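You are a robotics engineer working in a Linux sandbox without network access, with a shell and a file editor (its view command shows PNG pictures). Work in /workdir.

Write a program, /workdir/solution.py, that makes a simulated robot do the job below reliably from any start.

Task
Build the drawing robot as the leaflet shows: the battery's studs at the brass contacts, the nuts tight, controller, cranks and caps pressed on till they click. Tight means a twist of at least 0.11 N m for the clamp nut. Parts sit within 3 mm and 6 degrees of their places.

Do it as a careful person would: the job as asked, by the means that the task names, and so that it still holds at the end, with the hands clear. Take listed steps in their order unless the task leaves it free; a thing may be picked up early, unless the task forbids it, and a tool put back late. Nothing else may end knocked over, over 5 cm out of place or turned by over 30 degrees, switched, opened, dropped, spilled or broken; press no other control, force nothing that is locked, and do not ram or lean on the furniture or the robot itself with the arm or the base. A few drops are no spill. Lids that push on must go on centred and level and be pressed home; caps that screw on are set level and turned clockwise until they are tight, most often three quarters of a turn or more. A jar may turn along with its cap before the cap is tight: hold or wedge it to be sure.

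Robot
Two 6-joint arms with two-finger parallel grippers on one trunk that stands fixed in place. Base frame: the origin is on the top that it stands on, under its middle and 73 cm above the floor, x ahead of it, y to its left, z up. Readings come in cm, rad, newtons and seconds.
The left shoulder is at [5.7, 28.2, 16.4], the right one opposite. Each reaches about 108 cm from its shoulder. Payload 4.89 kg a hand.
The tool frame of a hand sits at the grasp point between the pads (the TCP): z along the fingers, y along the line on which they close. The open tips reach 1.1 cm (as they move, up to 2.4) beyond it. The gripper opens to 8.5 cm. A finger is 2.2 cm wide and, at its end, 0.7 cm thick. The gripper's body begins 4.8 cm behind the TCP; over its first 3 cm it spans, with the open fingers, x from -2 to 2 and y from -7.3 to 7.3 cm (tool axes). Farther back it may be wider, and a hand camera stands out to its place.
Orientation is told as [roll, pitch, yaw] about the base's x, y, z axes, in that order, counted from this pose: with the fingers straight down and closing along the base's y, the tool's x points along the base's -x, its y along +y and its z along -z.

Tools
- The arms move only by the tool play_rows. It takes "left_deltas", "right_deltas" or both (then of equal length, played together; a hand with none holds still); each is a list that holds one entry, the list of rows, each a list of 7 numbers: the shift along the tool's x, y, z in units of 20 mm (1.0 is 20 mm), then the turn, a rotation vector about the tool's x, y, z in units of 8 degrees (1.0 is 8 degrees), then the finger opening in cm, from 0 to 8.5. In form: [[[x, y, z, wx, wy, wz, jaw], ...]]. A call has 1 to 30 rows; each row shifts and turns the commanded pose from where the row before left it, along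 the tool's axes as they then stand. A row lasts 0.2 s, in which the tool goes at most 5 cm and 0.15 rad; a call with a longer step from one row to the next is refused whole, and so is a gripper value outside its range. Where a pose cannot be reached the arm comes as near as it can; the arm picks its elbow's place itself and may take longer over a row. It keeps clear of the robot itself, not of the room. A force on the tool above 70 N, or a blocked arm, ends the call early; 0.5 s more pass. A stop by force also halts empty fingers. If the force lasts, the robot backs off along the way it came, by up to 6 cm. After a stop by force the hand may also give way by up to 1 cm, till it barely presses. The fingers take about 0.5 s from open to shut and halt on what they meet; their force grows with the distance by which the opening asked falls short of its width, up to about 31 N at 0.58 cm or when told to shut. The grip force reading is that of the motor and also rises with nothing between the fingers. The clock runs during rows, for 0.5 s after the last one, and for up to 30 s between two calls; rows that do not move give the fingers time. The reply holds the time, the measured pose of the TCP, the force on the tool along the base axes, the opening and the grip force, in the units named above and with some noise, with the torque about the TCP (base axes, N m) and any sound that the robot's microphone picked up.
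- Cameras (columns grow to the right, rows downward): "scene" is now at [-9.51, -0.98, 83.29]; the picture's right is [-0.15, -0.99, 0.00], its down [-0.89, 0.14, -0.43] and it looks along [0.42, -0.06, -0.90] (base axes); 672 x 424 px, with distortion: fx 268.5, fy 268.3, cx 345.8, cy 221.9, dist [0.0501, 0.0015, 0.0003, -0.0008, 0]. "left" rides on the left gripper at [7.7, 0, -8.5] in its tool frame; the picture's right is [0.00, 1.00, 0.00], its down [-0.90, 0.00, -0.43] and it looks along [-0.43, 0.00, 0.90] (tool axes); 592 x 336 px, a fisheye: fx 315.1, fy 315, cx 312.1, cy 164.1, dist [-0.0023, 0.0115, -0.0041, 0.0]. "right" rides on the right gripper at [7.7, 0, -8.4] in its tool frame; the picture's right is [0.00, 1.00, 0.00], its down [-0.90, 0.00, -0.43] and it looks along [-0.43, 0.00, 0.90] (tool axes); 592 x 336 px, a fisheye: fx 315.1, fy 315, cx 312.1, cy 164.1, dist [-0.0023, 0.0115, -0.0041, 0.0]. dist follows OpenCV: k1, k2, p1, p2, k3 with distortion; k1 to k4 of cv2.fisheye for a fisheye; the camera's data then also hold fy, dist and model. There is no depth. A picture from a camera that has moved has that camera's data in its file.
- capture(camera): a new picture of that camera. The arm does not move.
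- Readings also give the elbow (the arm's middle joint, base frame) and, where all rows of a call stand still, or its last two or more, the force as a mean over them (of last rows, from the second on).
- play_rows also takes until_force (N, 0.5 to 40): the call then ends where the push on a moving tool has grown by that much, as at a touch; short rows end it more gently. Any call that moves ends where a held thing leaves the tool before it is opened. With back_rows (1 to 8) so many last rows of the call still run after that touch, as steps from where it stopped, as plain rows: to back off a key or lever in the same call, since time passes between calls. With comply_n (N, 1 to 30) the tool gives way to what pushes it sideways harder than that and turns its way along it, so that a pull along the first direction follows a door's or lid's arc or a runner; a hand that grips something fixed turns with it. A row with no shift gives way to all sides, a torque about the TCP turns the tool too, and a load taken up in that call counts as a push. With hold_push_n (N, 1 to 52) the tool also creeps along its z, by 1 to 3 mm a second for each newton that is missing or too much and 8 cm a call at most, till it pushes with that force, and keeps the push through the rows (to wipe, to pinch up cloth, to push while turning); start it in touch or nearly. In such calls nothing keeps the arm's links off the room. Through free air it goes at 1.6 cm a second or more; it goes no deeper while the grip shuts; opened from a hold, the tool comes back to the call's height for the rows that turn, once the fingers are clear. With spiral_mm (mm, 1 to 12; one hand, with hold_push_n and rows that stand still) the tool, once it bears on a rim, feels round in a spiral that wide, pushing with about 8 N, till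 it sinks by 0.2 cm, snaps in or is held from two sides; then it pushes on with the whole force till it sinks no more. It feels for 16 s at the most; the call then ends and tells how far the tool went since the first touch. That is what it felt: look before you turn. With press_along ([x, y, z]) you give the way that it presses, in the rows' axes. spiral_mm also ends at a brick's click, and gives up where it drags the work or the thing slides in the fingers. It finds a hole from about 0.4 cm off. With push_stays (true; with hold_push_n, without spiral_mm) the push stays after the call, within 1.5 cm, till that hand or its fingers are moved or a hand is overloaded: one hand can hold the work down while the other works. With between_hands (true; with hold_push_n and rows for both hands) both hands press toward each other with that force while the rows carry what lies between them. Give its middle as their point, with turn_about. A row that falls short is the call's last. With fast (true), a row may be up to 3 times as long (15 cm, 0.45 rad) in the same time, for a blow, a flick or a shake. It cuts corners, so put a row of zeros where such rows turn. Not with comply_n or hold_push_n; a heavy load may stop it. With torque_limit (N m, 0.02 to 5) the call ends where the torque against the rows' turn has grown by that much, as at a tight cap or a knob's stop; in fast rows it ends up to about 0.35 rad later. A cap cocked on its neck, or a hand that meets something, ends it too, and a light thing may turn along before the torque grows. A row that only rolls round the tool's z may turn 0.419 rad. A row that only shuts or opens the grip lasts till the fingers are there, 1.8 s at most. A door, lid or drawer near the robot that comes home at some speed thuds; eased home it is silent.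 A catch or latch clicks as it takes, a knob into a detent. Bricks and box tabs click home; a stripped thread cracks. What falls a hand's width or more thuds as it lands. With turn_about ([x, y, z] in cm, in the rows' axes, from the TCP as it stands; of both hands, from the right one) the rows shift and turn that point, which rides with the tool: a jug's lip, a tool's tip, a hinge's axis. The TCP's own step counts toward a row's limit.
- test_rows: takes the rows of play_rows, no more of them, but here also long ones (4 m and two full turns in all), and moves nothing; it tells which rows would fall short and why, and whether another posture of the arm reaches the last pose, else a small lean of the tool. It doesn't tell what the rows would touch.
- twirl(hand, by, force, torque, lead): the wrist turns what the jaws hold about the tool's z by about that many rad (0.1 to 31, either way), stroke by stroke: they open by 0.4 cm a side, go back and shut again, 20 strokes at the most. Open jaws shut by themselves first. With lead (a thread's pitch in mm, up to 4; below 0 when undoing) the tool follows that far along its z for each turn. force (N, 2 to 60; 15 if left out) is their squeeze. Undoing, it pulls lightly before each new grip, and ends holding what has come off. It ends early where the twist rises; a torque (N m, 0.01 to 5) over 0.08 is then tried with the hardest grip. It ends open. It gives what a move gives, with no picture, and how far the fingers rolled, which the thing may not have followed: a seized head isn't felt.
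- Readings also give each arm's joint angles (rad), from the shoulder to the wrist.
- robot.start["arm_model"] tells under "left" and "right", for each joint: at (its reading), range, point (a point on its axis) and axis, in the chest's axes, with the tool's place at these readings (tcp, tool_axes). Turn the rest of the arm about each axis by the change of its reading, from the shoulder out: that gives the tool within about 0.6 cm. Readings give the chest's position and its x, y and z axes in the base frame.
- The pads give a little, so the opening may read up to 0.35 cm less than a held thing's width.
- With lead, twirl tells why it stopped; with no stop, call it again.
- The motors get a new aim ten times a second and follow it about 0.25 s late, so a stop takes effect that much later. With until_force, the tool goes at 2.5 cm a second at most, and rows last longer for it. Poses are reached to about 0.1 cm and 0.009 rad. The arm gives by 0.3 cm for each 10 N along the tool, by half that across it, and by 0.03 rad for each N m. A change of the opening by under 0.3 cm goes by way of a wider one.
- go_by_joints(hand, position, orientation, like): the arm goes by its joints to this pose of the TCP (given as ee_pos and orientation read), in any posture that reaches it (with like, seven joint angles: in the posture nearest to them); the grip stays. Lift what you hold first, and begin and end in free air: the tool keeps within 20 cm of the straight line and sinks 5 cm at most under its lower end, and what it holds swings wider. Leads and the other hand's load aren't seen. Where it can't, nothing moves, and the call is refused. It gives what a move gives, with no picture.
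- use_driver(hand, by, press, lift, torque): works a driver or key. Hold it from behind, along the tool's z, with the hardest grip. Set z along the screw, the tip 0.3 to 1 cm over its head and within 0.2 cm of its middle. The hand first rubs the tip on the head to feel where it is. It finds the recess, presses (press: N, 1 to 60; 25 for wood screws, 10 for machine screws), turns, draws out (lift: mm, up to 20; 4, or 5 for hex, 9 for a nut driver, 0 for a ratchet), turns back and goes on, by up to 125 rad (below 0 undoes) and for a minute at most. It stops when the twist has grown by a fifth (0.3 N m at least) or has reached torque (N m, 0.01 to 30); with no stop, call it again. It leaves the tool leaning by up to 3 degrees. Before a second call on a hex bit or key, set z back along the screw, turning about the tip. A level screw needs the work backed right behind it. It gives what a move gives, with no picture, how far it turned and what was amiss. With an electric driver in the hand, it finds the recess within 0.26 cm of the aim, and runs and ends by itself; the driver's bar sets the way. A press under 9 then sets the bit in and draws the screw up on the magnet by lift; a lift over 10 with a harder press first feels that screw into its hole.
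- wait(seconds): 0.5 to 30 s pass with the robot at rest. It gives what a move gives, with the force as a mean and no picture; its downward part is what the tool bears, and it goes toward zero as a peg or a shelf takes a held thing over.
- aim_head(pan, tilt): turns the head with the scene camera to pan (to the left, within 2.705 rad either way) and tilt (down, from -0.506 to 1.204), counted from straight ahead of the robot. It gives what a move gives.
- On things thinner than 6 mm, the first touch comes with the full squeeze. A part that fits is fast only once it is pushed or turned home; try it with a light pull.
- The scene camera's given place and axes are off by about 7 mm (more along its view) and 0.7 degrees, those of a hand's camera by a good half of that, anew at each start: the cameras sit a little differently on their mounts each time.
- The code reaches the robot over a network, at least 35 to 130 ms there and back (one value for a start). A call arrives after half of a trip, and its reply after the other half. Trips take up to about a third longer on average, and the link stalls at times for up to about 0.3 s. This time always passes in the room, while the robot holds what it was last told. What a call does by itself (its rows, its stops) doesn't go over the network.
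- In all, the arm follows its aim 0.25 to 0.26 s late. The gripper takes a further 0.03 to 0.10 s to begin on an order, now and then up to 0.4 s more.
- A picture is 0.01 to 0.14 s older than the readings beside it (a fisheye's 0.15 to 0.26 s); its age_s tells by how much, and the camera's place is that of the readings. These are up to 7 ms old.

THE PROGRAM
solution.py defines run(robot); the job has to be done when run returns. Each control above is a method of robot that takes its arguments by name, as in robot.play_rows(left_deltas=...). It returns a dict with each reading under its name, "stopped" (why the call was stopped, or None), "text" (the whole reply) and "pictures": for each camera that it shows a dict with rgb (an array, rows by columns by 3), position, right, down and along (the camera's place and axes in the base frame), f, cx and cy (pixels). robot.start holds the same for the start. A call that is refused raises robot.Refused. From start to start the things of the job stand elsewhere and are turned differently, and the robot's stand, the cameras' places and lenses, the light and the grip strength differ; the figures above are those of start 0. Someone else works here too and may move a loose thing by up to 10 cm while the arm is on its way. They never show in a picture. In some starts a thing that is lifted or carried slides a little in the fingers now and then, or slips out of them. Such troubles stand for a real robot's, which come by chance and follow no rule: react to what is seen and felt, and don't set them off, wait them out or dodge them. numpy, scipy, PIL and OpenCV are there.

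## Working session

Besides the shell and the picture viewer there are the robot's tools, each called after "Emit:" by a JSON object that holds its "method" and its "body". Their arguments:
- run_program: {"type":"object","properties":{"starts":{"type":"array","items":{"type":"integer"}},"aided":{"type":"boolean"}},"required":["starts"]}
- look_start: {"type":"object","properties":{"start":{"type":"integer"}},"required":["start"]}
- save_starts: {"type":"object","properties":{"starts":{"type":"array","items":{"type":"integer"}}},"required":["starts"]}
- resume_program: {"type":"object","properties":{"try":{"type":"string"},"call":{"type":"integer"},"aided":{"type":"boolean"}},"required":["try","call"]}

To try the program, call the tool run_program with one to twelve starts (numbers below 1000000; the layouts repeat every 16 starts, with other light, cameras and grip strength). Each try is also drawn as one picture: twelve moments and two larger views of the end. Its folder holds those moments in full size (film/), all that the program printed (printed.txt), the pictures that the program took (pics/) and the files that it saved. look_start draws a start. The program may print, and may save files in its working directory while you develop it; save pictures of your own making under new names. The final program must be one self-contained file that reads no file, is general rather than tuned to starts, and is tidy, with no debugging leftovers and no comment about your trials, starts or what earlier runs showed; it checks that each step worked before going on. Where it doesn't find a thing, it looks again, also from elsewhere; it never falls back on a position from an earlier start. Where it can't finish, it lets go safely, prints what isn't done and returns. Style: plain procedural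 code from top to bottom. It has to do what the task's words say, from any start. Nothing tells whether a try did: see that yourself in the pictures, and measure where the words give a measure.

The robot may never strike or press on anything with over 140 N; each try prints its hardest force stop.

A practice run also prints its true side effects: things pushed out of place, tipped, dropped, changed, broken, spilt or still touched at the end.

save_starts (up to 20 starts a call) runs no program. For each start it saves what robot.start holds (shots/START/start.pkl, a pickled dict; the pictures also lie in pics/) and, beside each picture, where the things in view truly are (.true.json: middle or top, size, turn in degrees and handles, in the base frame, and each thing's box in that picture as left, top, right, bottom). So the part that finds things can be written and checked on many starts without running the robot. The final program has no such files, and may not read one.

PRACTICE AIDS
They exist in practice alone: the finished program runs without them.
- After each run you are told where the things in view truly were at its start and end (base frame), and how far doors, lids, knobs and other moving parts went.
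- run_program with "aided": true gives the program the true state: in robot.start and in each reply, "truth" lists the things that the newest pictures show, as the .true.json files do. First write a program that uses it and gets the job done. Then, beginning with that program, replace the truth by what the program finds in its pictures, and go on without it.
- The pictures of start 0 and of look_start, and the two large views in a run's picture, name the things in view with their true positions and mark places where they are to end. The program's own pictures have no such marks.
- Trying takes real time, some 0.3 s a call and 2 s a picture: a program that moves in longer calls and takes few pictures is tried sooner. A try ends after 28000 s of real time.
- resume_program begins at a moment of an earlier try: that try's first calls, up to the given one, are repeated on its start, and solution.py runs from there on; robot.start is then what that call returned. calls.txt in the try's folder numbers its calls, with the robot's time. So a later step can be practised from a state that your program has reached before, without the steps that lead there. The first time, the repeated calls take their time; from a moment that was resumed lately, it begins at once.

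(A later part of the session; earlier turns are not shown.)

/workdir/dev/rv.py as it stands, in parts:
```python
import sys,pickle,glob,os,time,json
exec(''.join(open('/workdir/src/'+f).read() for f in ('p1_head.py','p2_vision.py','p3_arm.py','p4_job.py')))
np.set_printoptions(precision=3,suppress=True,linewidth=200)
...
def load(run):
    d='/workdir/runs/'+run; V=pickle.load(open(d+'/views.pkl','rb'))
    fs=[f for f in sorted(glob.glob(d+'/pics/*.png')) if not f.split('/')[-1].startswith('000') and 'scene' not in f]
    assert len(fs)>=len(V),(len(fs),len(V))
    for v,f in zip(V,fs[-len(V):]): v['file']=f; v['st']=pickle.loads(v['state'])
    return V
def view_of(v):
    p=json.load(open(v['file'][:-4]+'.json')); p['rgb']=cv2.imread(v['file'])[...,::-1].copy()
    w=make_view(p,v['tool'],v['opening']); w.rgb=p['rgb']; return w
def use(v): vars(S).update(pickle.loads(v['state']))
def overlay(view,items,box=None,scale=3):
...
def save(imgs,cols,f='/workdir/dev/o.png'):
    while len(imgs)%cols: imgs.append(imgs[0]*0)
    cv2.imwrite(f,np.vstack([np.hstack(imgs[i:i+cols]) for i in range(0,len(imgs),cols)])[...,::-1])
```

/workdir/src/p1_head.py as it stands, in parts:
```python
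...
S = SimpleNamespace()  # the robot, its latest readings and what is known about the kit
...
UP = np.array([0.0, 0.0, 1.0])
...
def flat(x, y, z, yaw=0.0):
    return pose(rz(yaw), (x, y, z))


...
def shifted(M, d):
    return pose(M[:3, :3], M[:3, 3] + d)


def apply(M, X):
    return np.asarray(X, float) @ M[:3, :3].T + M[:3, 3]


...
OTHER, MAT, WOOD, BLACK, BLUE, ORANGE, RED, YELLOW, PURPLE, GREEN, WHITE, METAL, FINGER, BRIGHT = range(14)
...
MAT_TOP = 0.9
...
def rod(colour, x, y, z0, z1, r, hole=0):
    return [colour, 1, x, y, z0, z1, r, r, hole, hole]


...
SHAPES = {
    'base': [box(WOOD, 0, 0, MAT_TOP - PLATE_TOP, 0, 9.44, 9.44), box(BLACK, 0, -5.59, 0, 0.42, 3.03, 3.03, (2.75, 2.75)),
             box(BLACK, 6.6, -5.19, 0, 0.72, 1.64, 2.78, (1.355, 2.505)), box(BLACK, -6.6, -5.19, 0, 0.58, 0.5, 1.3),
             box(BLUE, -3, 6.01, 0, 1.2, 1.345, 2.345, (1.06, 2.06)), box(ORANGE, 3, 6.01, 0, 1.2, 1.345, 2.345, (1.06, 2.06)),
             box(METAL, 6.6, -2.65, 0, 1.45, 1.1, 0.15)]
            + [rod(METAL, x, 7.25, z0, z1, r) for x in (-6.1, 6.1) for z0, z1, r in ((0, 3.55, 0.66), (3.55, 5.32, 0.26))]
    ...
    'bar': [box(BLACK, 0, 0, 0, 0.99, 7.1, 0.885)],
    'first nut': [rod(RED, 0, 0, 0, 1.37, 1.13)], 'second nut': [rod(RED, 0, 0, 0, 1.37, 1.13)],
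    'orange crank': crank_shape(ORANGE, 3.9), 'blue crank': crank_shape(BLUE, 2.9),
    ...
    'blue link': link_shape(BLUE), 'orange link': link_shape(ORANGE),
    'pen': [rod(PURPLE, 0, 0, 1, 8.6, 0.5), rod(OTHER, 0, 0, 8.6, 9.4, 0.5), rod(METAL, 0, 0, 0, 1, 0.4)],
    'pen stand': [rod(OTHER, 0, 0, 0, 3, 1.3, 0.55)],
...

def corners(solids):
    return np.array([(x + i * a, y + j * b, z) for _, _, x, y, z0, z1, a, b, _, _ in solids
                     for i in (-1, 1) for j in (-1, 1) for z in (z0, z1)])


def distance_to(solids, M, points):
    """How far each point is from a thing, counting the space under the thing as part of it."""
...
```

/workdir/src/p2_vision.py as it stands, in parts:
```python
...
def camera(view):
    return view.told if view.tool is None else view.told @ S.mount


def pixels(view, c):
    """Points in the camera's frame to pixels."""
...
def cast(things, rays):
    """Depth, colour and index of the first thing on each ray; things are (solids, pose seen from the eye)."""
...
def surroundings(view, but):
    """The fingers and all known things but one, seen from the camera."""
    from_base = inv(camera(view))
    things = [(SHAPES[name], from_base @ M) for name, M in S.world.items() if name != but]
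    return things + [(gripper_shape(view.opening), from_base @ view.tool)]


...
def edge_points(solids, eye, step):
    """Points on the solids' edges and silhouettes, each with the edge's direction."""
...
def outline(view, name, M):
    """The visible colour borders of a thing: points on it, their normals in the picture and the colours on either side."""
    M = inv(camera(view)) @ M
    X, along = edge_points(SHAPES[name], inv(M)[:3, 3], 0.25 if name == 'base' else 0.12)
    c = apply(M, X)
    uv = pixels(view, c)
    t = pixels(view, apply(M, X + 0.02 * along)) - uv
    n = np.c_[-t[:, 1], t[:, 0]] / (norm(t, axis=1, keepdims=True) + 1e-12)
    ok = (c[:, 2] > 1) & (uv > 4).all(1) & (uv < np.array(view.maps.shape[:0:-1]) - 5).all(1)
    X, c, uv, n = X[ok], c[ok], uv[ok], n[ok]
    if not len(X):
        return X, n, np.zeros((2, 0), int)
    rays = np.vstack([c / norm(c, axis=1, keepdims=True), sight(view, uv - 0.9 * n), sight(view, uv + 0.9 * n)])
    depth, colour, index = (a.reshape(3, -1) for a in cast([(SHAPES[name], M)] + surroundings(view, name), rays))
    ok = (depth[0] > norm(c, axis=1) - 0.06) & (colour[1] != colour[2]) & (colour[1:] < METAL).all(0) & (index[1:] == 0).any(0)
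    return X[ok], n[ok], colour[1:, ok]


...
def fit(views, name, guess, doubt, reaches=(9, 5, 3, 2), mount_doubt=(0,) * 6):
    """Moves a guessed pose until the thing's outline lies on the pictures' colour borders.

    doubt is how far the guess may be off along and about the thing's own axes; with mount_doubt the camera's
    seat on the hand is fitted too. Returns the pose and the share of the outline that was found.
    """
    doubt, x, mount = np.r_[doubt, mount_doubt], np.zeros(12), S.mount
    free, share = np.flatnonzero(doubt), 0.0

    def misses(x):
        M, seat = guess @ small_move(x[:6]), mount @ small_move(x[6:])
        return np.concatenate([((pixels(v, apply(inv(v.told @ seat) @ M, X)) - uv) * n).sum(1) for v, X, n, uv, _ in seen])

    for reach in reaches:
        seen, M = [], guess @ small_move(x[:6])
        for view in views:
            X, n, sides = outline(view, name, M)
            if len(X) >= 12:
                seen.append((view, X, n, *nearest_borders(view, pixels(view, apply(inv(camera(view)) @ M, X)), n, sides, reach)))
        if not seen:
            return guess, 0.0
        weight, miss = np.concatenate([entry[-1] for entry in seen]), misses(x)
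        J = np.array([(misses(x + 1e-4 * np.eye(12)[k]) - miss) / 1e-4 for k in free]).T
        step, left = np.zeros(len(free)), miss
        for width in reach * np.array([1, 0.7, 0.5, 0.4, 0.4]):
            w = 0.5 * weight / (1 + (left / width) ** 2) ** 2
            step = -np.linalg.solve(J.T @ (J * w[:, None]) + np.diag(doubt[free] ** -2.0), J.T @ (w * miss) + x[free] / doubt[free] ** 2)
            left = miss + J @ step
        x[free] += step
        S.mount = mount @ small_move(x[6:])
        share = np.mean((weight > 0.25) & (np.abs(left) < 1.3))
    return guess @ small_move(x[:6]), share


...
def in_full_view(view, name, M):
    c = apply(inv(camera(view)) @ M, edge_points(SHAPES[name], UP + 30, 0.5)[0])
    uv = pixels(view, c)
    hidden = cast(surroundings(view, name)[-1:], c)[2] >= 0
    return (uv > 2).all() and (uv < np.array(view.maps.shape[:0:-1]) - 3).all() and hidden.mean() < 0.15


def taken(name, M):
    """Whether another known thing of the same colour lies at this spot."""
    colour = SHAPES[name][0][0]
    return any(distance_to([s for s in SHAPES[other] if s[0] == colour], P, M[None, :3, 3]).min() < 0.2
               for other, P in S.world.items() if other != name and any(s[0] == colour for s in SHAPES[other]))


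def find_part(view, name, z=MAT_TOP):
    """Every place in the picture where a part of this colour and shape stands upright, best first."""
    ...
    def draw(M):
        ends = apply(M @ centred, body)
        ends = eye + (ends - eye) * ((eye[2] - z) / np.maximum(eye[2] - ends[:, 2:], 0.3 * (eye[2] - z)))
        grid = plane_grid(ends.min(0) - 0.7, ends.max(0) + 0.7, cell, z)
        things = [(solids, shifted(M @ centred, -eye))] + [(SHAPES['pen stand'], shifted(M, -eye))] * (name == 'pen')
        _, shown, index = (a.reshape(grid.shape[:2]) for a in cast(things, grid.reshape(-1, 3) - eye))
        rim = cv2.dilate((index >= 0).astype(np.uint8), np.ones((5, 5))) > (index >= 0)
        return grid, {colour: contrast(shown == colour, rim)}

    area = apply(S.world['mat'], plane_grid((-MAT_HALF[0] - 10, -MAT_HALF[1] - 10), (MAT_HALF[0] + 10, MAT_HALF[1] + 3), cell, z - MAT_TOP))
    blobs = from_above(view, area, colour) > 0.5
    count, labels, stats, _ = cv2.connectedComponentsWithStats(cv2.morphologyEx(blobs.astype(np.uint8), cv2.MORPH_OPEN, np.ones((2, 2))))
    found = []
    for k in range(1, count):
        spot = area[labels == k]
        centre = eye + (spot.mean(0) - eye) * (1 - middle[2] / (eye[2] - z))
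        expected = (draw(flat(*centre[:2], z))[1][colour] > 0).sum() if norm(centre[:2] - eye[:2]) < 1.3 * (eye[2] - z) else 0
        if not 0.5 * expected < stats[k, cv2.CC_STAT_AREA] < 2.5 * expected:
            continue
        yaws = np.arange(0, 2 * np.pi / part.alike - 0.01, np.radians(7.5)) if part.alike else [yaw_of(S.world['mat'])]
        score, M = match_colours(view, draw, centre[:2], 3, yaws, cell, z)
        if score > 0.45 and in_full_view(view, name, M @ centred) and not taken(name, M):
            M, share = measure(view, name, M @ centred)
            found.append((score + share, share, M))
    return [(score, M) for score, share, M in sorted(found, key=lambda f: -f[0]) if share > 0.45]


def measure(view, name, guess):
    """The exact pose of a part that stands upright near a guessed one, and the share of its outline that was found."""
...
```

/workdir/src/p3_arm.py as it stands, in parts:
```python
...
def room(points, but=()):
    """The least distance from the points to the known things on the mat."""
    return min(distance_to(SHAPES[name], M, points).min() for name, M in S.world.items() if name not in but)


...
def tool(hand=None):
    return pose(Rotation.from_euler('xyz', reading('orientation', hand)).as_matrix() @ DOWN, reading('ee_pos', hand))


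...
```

View /workdir/dev/o.png

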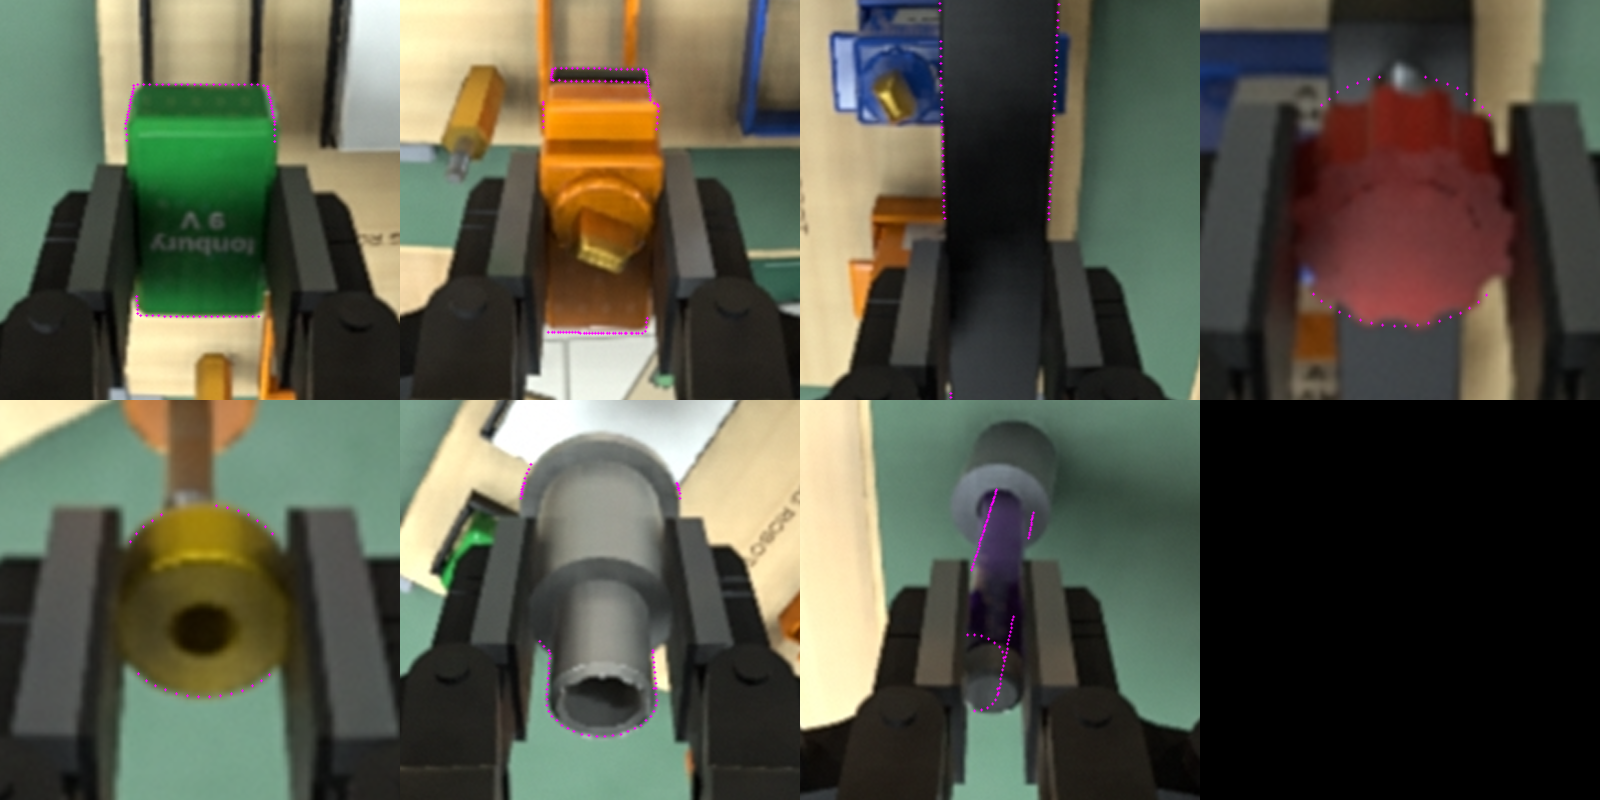

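```bash
cd /workdir/dev; cat > t23.py <<'E'
from rv import *
imgs=[]
for run in ('011_start0','011_start1','011_start3'):
    V=load(run); n=[i for i,v in enumerate(V) if v['st']['held']][0]-1
    for v in V[5:n]:
        use(V[n]); w=view_of(v); S.world.pop('pen',None); S.world.pop('pen stand',None)
        P=S.world['mat']@flat(33.5,-9,0)
        uv=pixels(w,apply(inv(camera(w))@P,[[0,0,0],[0,0,9.4]]))
        if (uv[0]>0).all() and (uv[0]<[592,336]).all():
            f=find_part(w,'pen'); M,sh=measure(w,'pen',P)
            print(run,v['call'],uv.round().ravel(),in_full_view(w,'pen',P),[round(float(x[0]),2) for x in f],'%.2f'%sh,(inv(P)@M)[:2,3])
            imgs.append(overlay(w,[('pen',M)],(300,300),2))
save(imgs,5)
E
python3 t23.py
```

```text
011_start0 13 [425. 150. 464. 146.] True [1.05] 0.52 [-0.264  0.031]
011_start0 21 [591. 295. 633. 315.] False [] 0.00 [ 0. -0.]
011_start0 23 [451. 278. 490. 310.] False [] 0.00 [ 0. -0.]
011_start0 25 [364. 158. 383. 156.] True [] 0.35 [-0.178  0.391]
011_start0 27 [396. 285. 423. 323.] False [] 0.50 [ 0.003 -0.101]
011_start0 29 [550.  92. 600.  77.] False [] 0.56 [0.05  0.035]
011_start1 15 [375. 261. 395. 294.] True [1.56] 0.76 [0.045 0.416]
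011_start1 17 [321. 313. 323. 359.] False [] 1.00 [ 0.084 -0.333]
011_start1 19 [356. 191. 372. 202.] True [] 0.35 [-0.565  0.108]
011_start1 21 [446. 285. 482. 319.] False [] 0.00 [-0.  0.]
011_start3 13 [423. 154. 461. 150.] True [] 0.59 [ 0.081 -0.067]
011_start3 23 [491. 196. 541. 205.] True [1.33] 0.71 [ 0.201 -0.136]
```

View /workdir/dev/o.png

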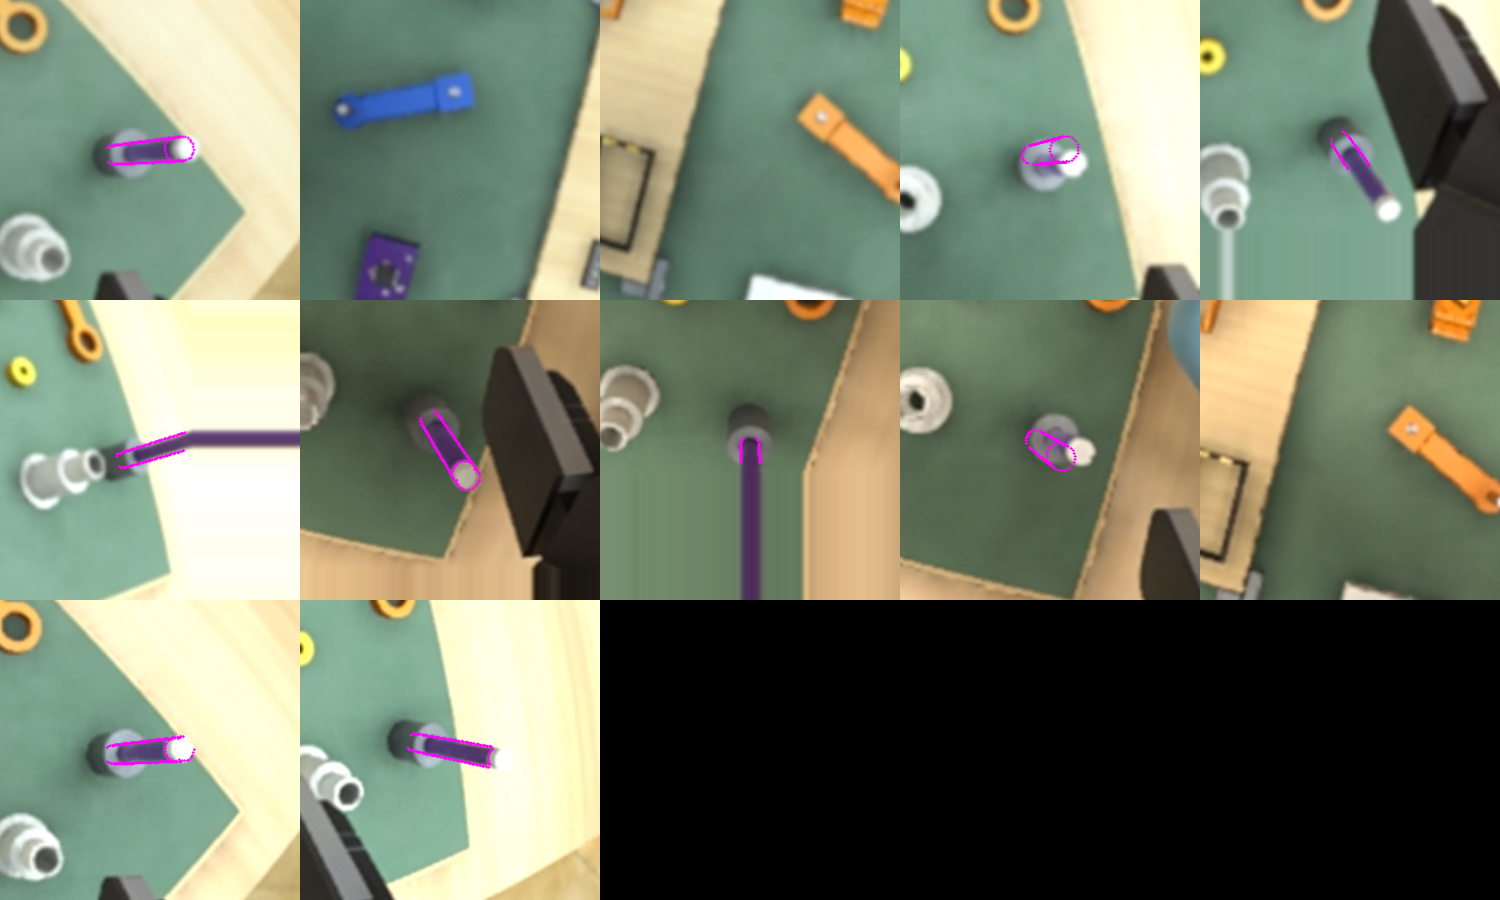

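```bash
cd /workdir/src; python3 - <<'E'
import re
def sub(f,a,b,n=1):
    s=open(f).read(); assert s.count(a)>=1,(f,a); open(f,'w').write(s.replace(a,b) if n==0 else s.replace(a,b,n))
h,v,a='p1_head.py','p2_vision.py','p3_arm.py'
sub(h,"rod(OTHER, 0, 0, 8.6, 9.4, 0.5)","rod(WHITE, 0, 0, 8.6, 9.4, 0.5)")
sub(h,"[rod(RED, 0, 0, 0, 1.37, 1.13)]","[rod(RED, 0, 0, 0, 1.37, 1.1)]",0)
sub(h,'''def corners(solids):''','''def shape_of(name, M):
    """A thing's solids at pose M: a pen that stands upright on the mat is in its stand."""
    in_stand = name == 'pen' and M[2, 2] > 0.95 and M[2, 3] < MAT_TOP + 0.5
    return SHAPES[name] + SHAPES['pen stand'] * bool(in_stand)


def corners(solids):''')
sub(v,'''    """The fingers and all known things but one, seen from the camera."""
    from_base = inv(camera(view))
    things = [(SHAPES[name], from_base @ M) for name, M in S.world.items() if name != but]
''','''    """All known things but one, and last the fingers, seen from the camera."""
    from_base = inv(camera(view))
    known = list(S.world.items()) + ([(S.held, view.tool @ S.grip)] if S.held else [])
    things = [(shape_of(name, M), from_base @ M) for name, M in known if name != but]
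''')
sub(v,'''    M = inv(camera(view)) @ M
    X, along = edge_points(SHAPES[name], inv(M)''','''    solids, M = shape_of(name, M), inv(camera(view)) @ M
    X, along = edge_points(solids, inv(M)''')
sub(v,"cast([(SHAPES[name], M)] + surroundings(view, name), rays)","cast([(solids, M)] + surroundings(view, name), rays)")
sub(v,'''    free, share = np.flatnonzero(doubt), 0.0
''','''    free, share = np.flatnonzero(doubt), 0.0
    zoom = np.clip(18 / norm(camera(views[0])[:3, 3] - guess[:3, 3]), 1, 1.7)
''')
sub(v,"    for reach in reaches:\n","    for reach in np.rint(np.multiply(reaches, zoom)):\n")
sub(v,"(np.abs(left) < 1.3))","(np.abs(left) < 1.3 * zoom))")
sub(v,'''    """Whether another known thing of the same colour lies at this spot."""
    colour = SHAPES[name][0][0]
    return any(distance_to([s for s in SHAPES[other] if s[0] == colour], P, M[None, :3, 3]).min() < 0.2
               for other, P in S.world.items() if other != name and any(s[0] == colour for s in SHAPES[other]))''',
'''    """Whether another known thing fills this spot."""
    return any(distance_to(SHAPES[other], P, M[None, :3, 3] + 0.3 * UP)[0] < 0.1 for other, P in S.world.items() if other != name)''')
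sub(v,'''        things = [(solids, shifted(M @ centred, -eye))] + [(SHAPES['pen stand'], shifted(M, -eye))] * (name == 'pen')
''','''        things = [(shape_of(name, M), shifted(M @ centred, -eye))]
''')
sub(v,"if not 0.5 * expected < stats","if not 0.25 * expected < stats")
sub(v,"if score > 0.45 and in_full_view","if score > 0.3 and in_full_view")
sub(v,"found.append((score + share, share, M))","found.append((score + share + 0.3 * (name == 'pen'), share, M))")
sub(a,"distance_to(SHAPES[name], M, points)","distance_to(shape_of(name, M), M, points)")
E
cd ../dev; python3 t23.py
```

```text
011_start0 13 [425. 150. 464. 146.] True [1.5] 0.67 [-0.074 -0.127]
011_start0 21 [591. 295. 633. 315.] False [] 0.00 [ 0. -0.]
011_start0 23 [451. 278. 490. 310.] False [] 0.00 [ 0. -0.]
011_start0 25 [364. 158. 383. 156.] True [] 0.38 [ 0.549 -0.347]
011_start0 27 [396. 285. 423. 323.] False [] 0.64 [ 0.038 -0.279]
011_start0 29 [550.  92. 600.  77.] False [] 0.67 [-0.144  0.029]
011_start1 15 [375. 261. 395. 294.] True [1.86] 0.75 [0.05  0.428]
011_start1 17 [321. 313. 323. 359.] False [] 0.65 [-0.165  0.489]
011_start1 19 [356. 191. 372. 202.] True [1.18] 0.54 [0.594 0.388]
011_start1 21 [446. 285. 482. 319.] False [] 0.00 [-0.  0.]
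011_start3 13 [423. 154. 461. 150.] True [1.5] 0.65 [ 0.058 -0.048]
011_start3 23 [491. 196. 541. 205.] True [1.59] 0.67 [ 0.066 -0.073]
```

```bash
cd /workdir/dev; cat > t24.py <<'E'
from rv import *
imgs=[]
for run in ('011_start0','011_start1'):
  V=load(run); seen={}
  for v in V:
    h=v['st']['held']
    if not h: continue
    seen[h]=seen.get(h,0)+1
    if seen[h] in (2,3) and 'link' in h:
        use(v); w=view_of(v); S.world.pop(h,None)
        P=S.world['carriage']; M,sh=fit([w],'carriage',P,(.2,.2,0,0,0,0),(5,3,2)); print(run,h,sh,(inv(S.world['base'])@M)[:3,3],(inv(S.world['base'])@P)[:3,3])
        imgs.append(overlay(w,[('carriage',M)],(380,380),3))
save(imgs,4)
E
python3 t24.py
```

```text
011_start0 blue link 0.0 [ 0.117 -5.618  1.198] [ 0.117 -5.618  1.198]
011_start0 blue link 0.975609756097561 [ 0.187 -5.683  1.198] [ 0.117 -5.618  1.198]
011_start0 orange link 0.6 [ 0.231 -5.799  1.198] [ 0.117 -5.618  1.198]
011_start0 orange link 0.375 [ 0.178 -5.434  1.198] [ 0.117 -5.618  1.198]
011_start1 blue link 0.85 [-0.159 -5.498  1.23 ] [-0.17  -5.517  1.23 ]
011_start1 blue link 0.85 [-0.252 -5.434  1.23 ] [-0.17  -5.517  1.23 ]
011_start1 orange link 0.2413793103448276 [-0.142 -5.427  1.23 ] [-0.17  -5.517  1.23 ]
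011_start1 orange link 0.9032258064516129 [-0.189 -5.517  1.23 ] [-0.17  -5.517  1.23 ]
```

View /workdir/dev/o.png

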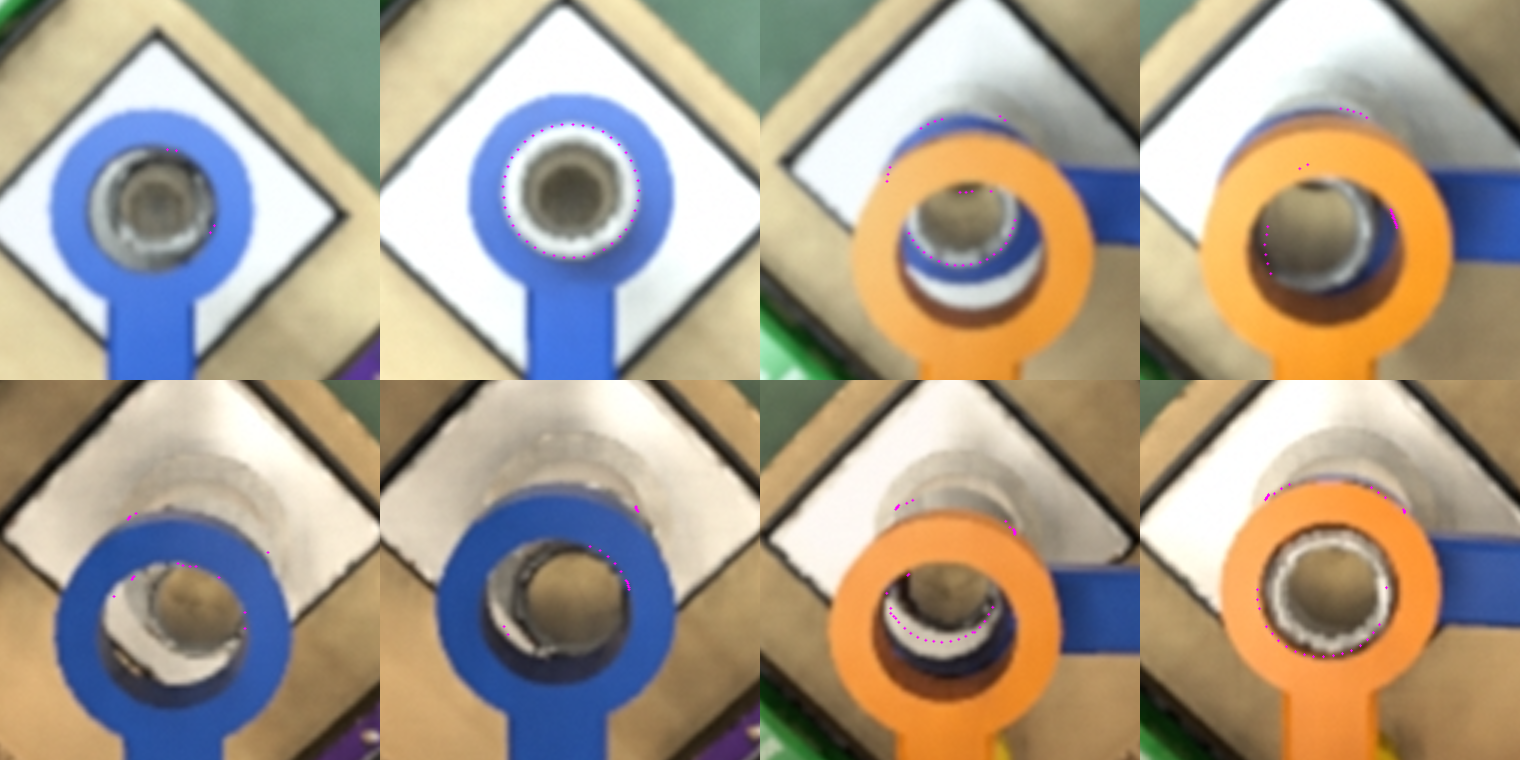

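```bash
cd /workdir/dev; cat > t25.py <<'E'
from rv import *
SHAPES['carriage']=[rod(WHITE,0,0,0,0.42,1.69,0.53),rod(WHITE,0,0,0.42,3.8,1.25,0.53),rod(WHITE,0,0,3.8,5.62,0.8,0.53),rod(WHITE,0,0,5.62,5.85,0.68,0.53)]
imgs=[]
for run in ('011_start0','011_start1','011_start3'):
  V=load(run); idx=[i for i,v in enumerate(V) if v['st']['held']=='carriage']
  for i in (idx[0]-1,idx[0],idx[-1]+1):
        v=V[i]; use(v); w=view_of(v)
        P=w.tool@S.grip if S.held else S.world['carriage']; S.world.pop('carriage',None)
        M,sh=fit([w],'carriage',P,(.3,.3,0,0,0,0),(5,3,2)); F,s2=fit([w],'carriage',P,(.3,.3,.3,0,0,0),(5,3,2)); print(run,i,'%.2f %.2f'%(sh,s2),(inv(S.world['base'])@M)[:3,3],(inv(M)@F)[:3,3])
        if run!='011_start3': imgs.append(overlay(w,[('carriage',M)],(420,480),2.6 if S.held else 3.5))
save(imgs,3)
E
python3 t25.py
```

```text
011_start0 70 0.97 0.98 [26.442 -9.229 -0.88 ] [-0.008  0.011  0.033]
011_start0 71 0.74 0.83 [26.421 -9.235 -0.88 ] [-0.023  0.049  0.114]
011_start0 74 0.79 0.83 [ 0.254 -5.654  1.199] [-0.016  0.02   0.034]
011_start1 64 0.99 0.99 [26.575 -8.444 -0.88 ] [ 0.033 -0.037  0.122]
011_start1 65 0.89 0.82 [26.539 -8.32  -0.88 ] [ 0.153 -0.177  0.121]
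011_start1 68 0.82 0.82 [-0.268 -5.495  1.23 ] [ 0.009 -0.008  0.018]
011_start3 64 0.97 0.98 [26.571 -9.083 -0.88 ] [-0.028  0.     0.065]
011_start3 65 0.79 0.80 [26.479 -9.081 -0.88 ] [-0.051 -0.002  0.123]
011_start3 68 0.86 0.92 [ 0.806 -5.857  1.229] [-0.064  0.007  0.093]
```

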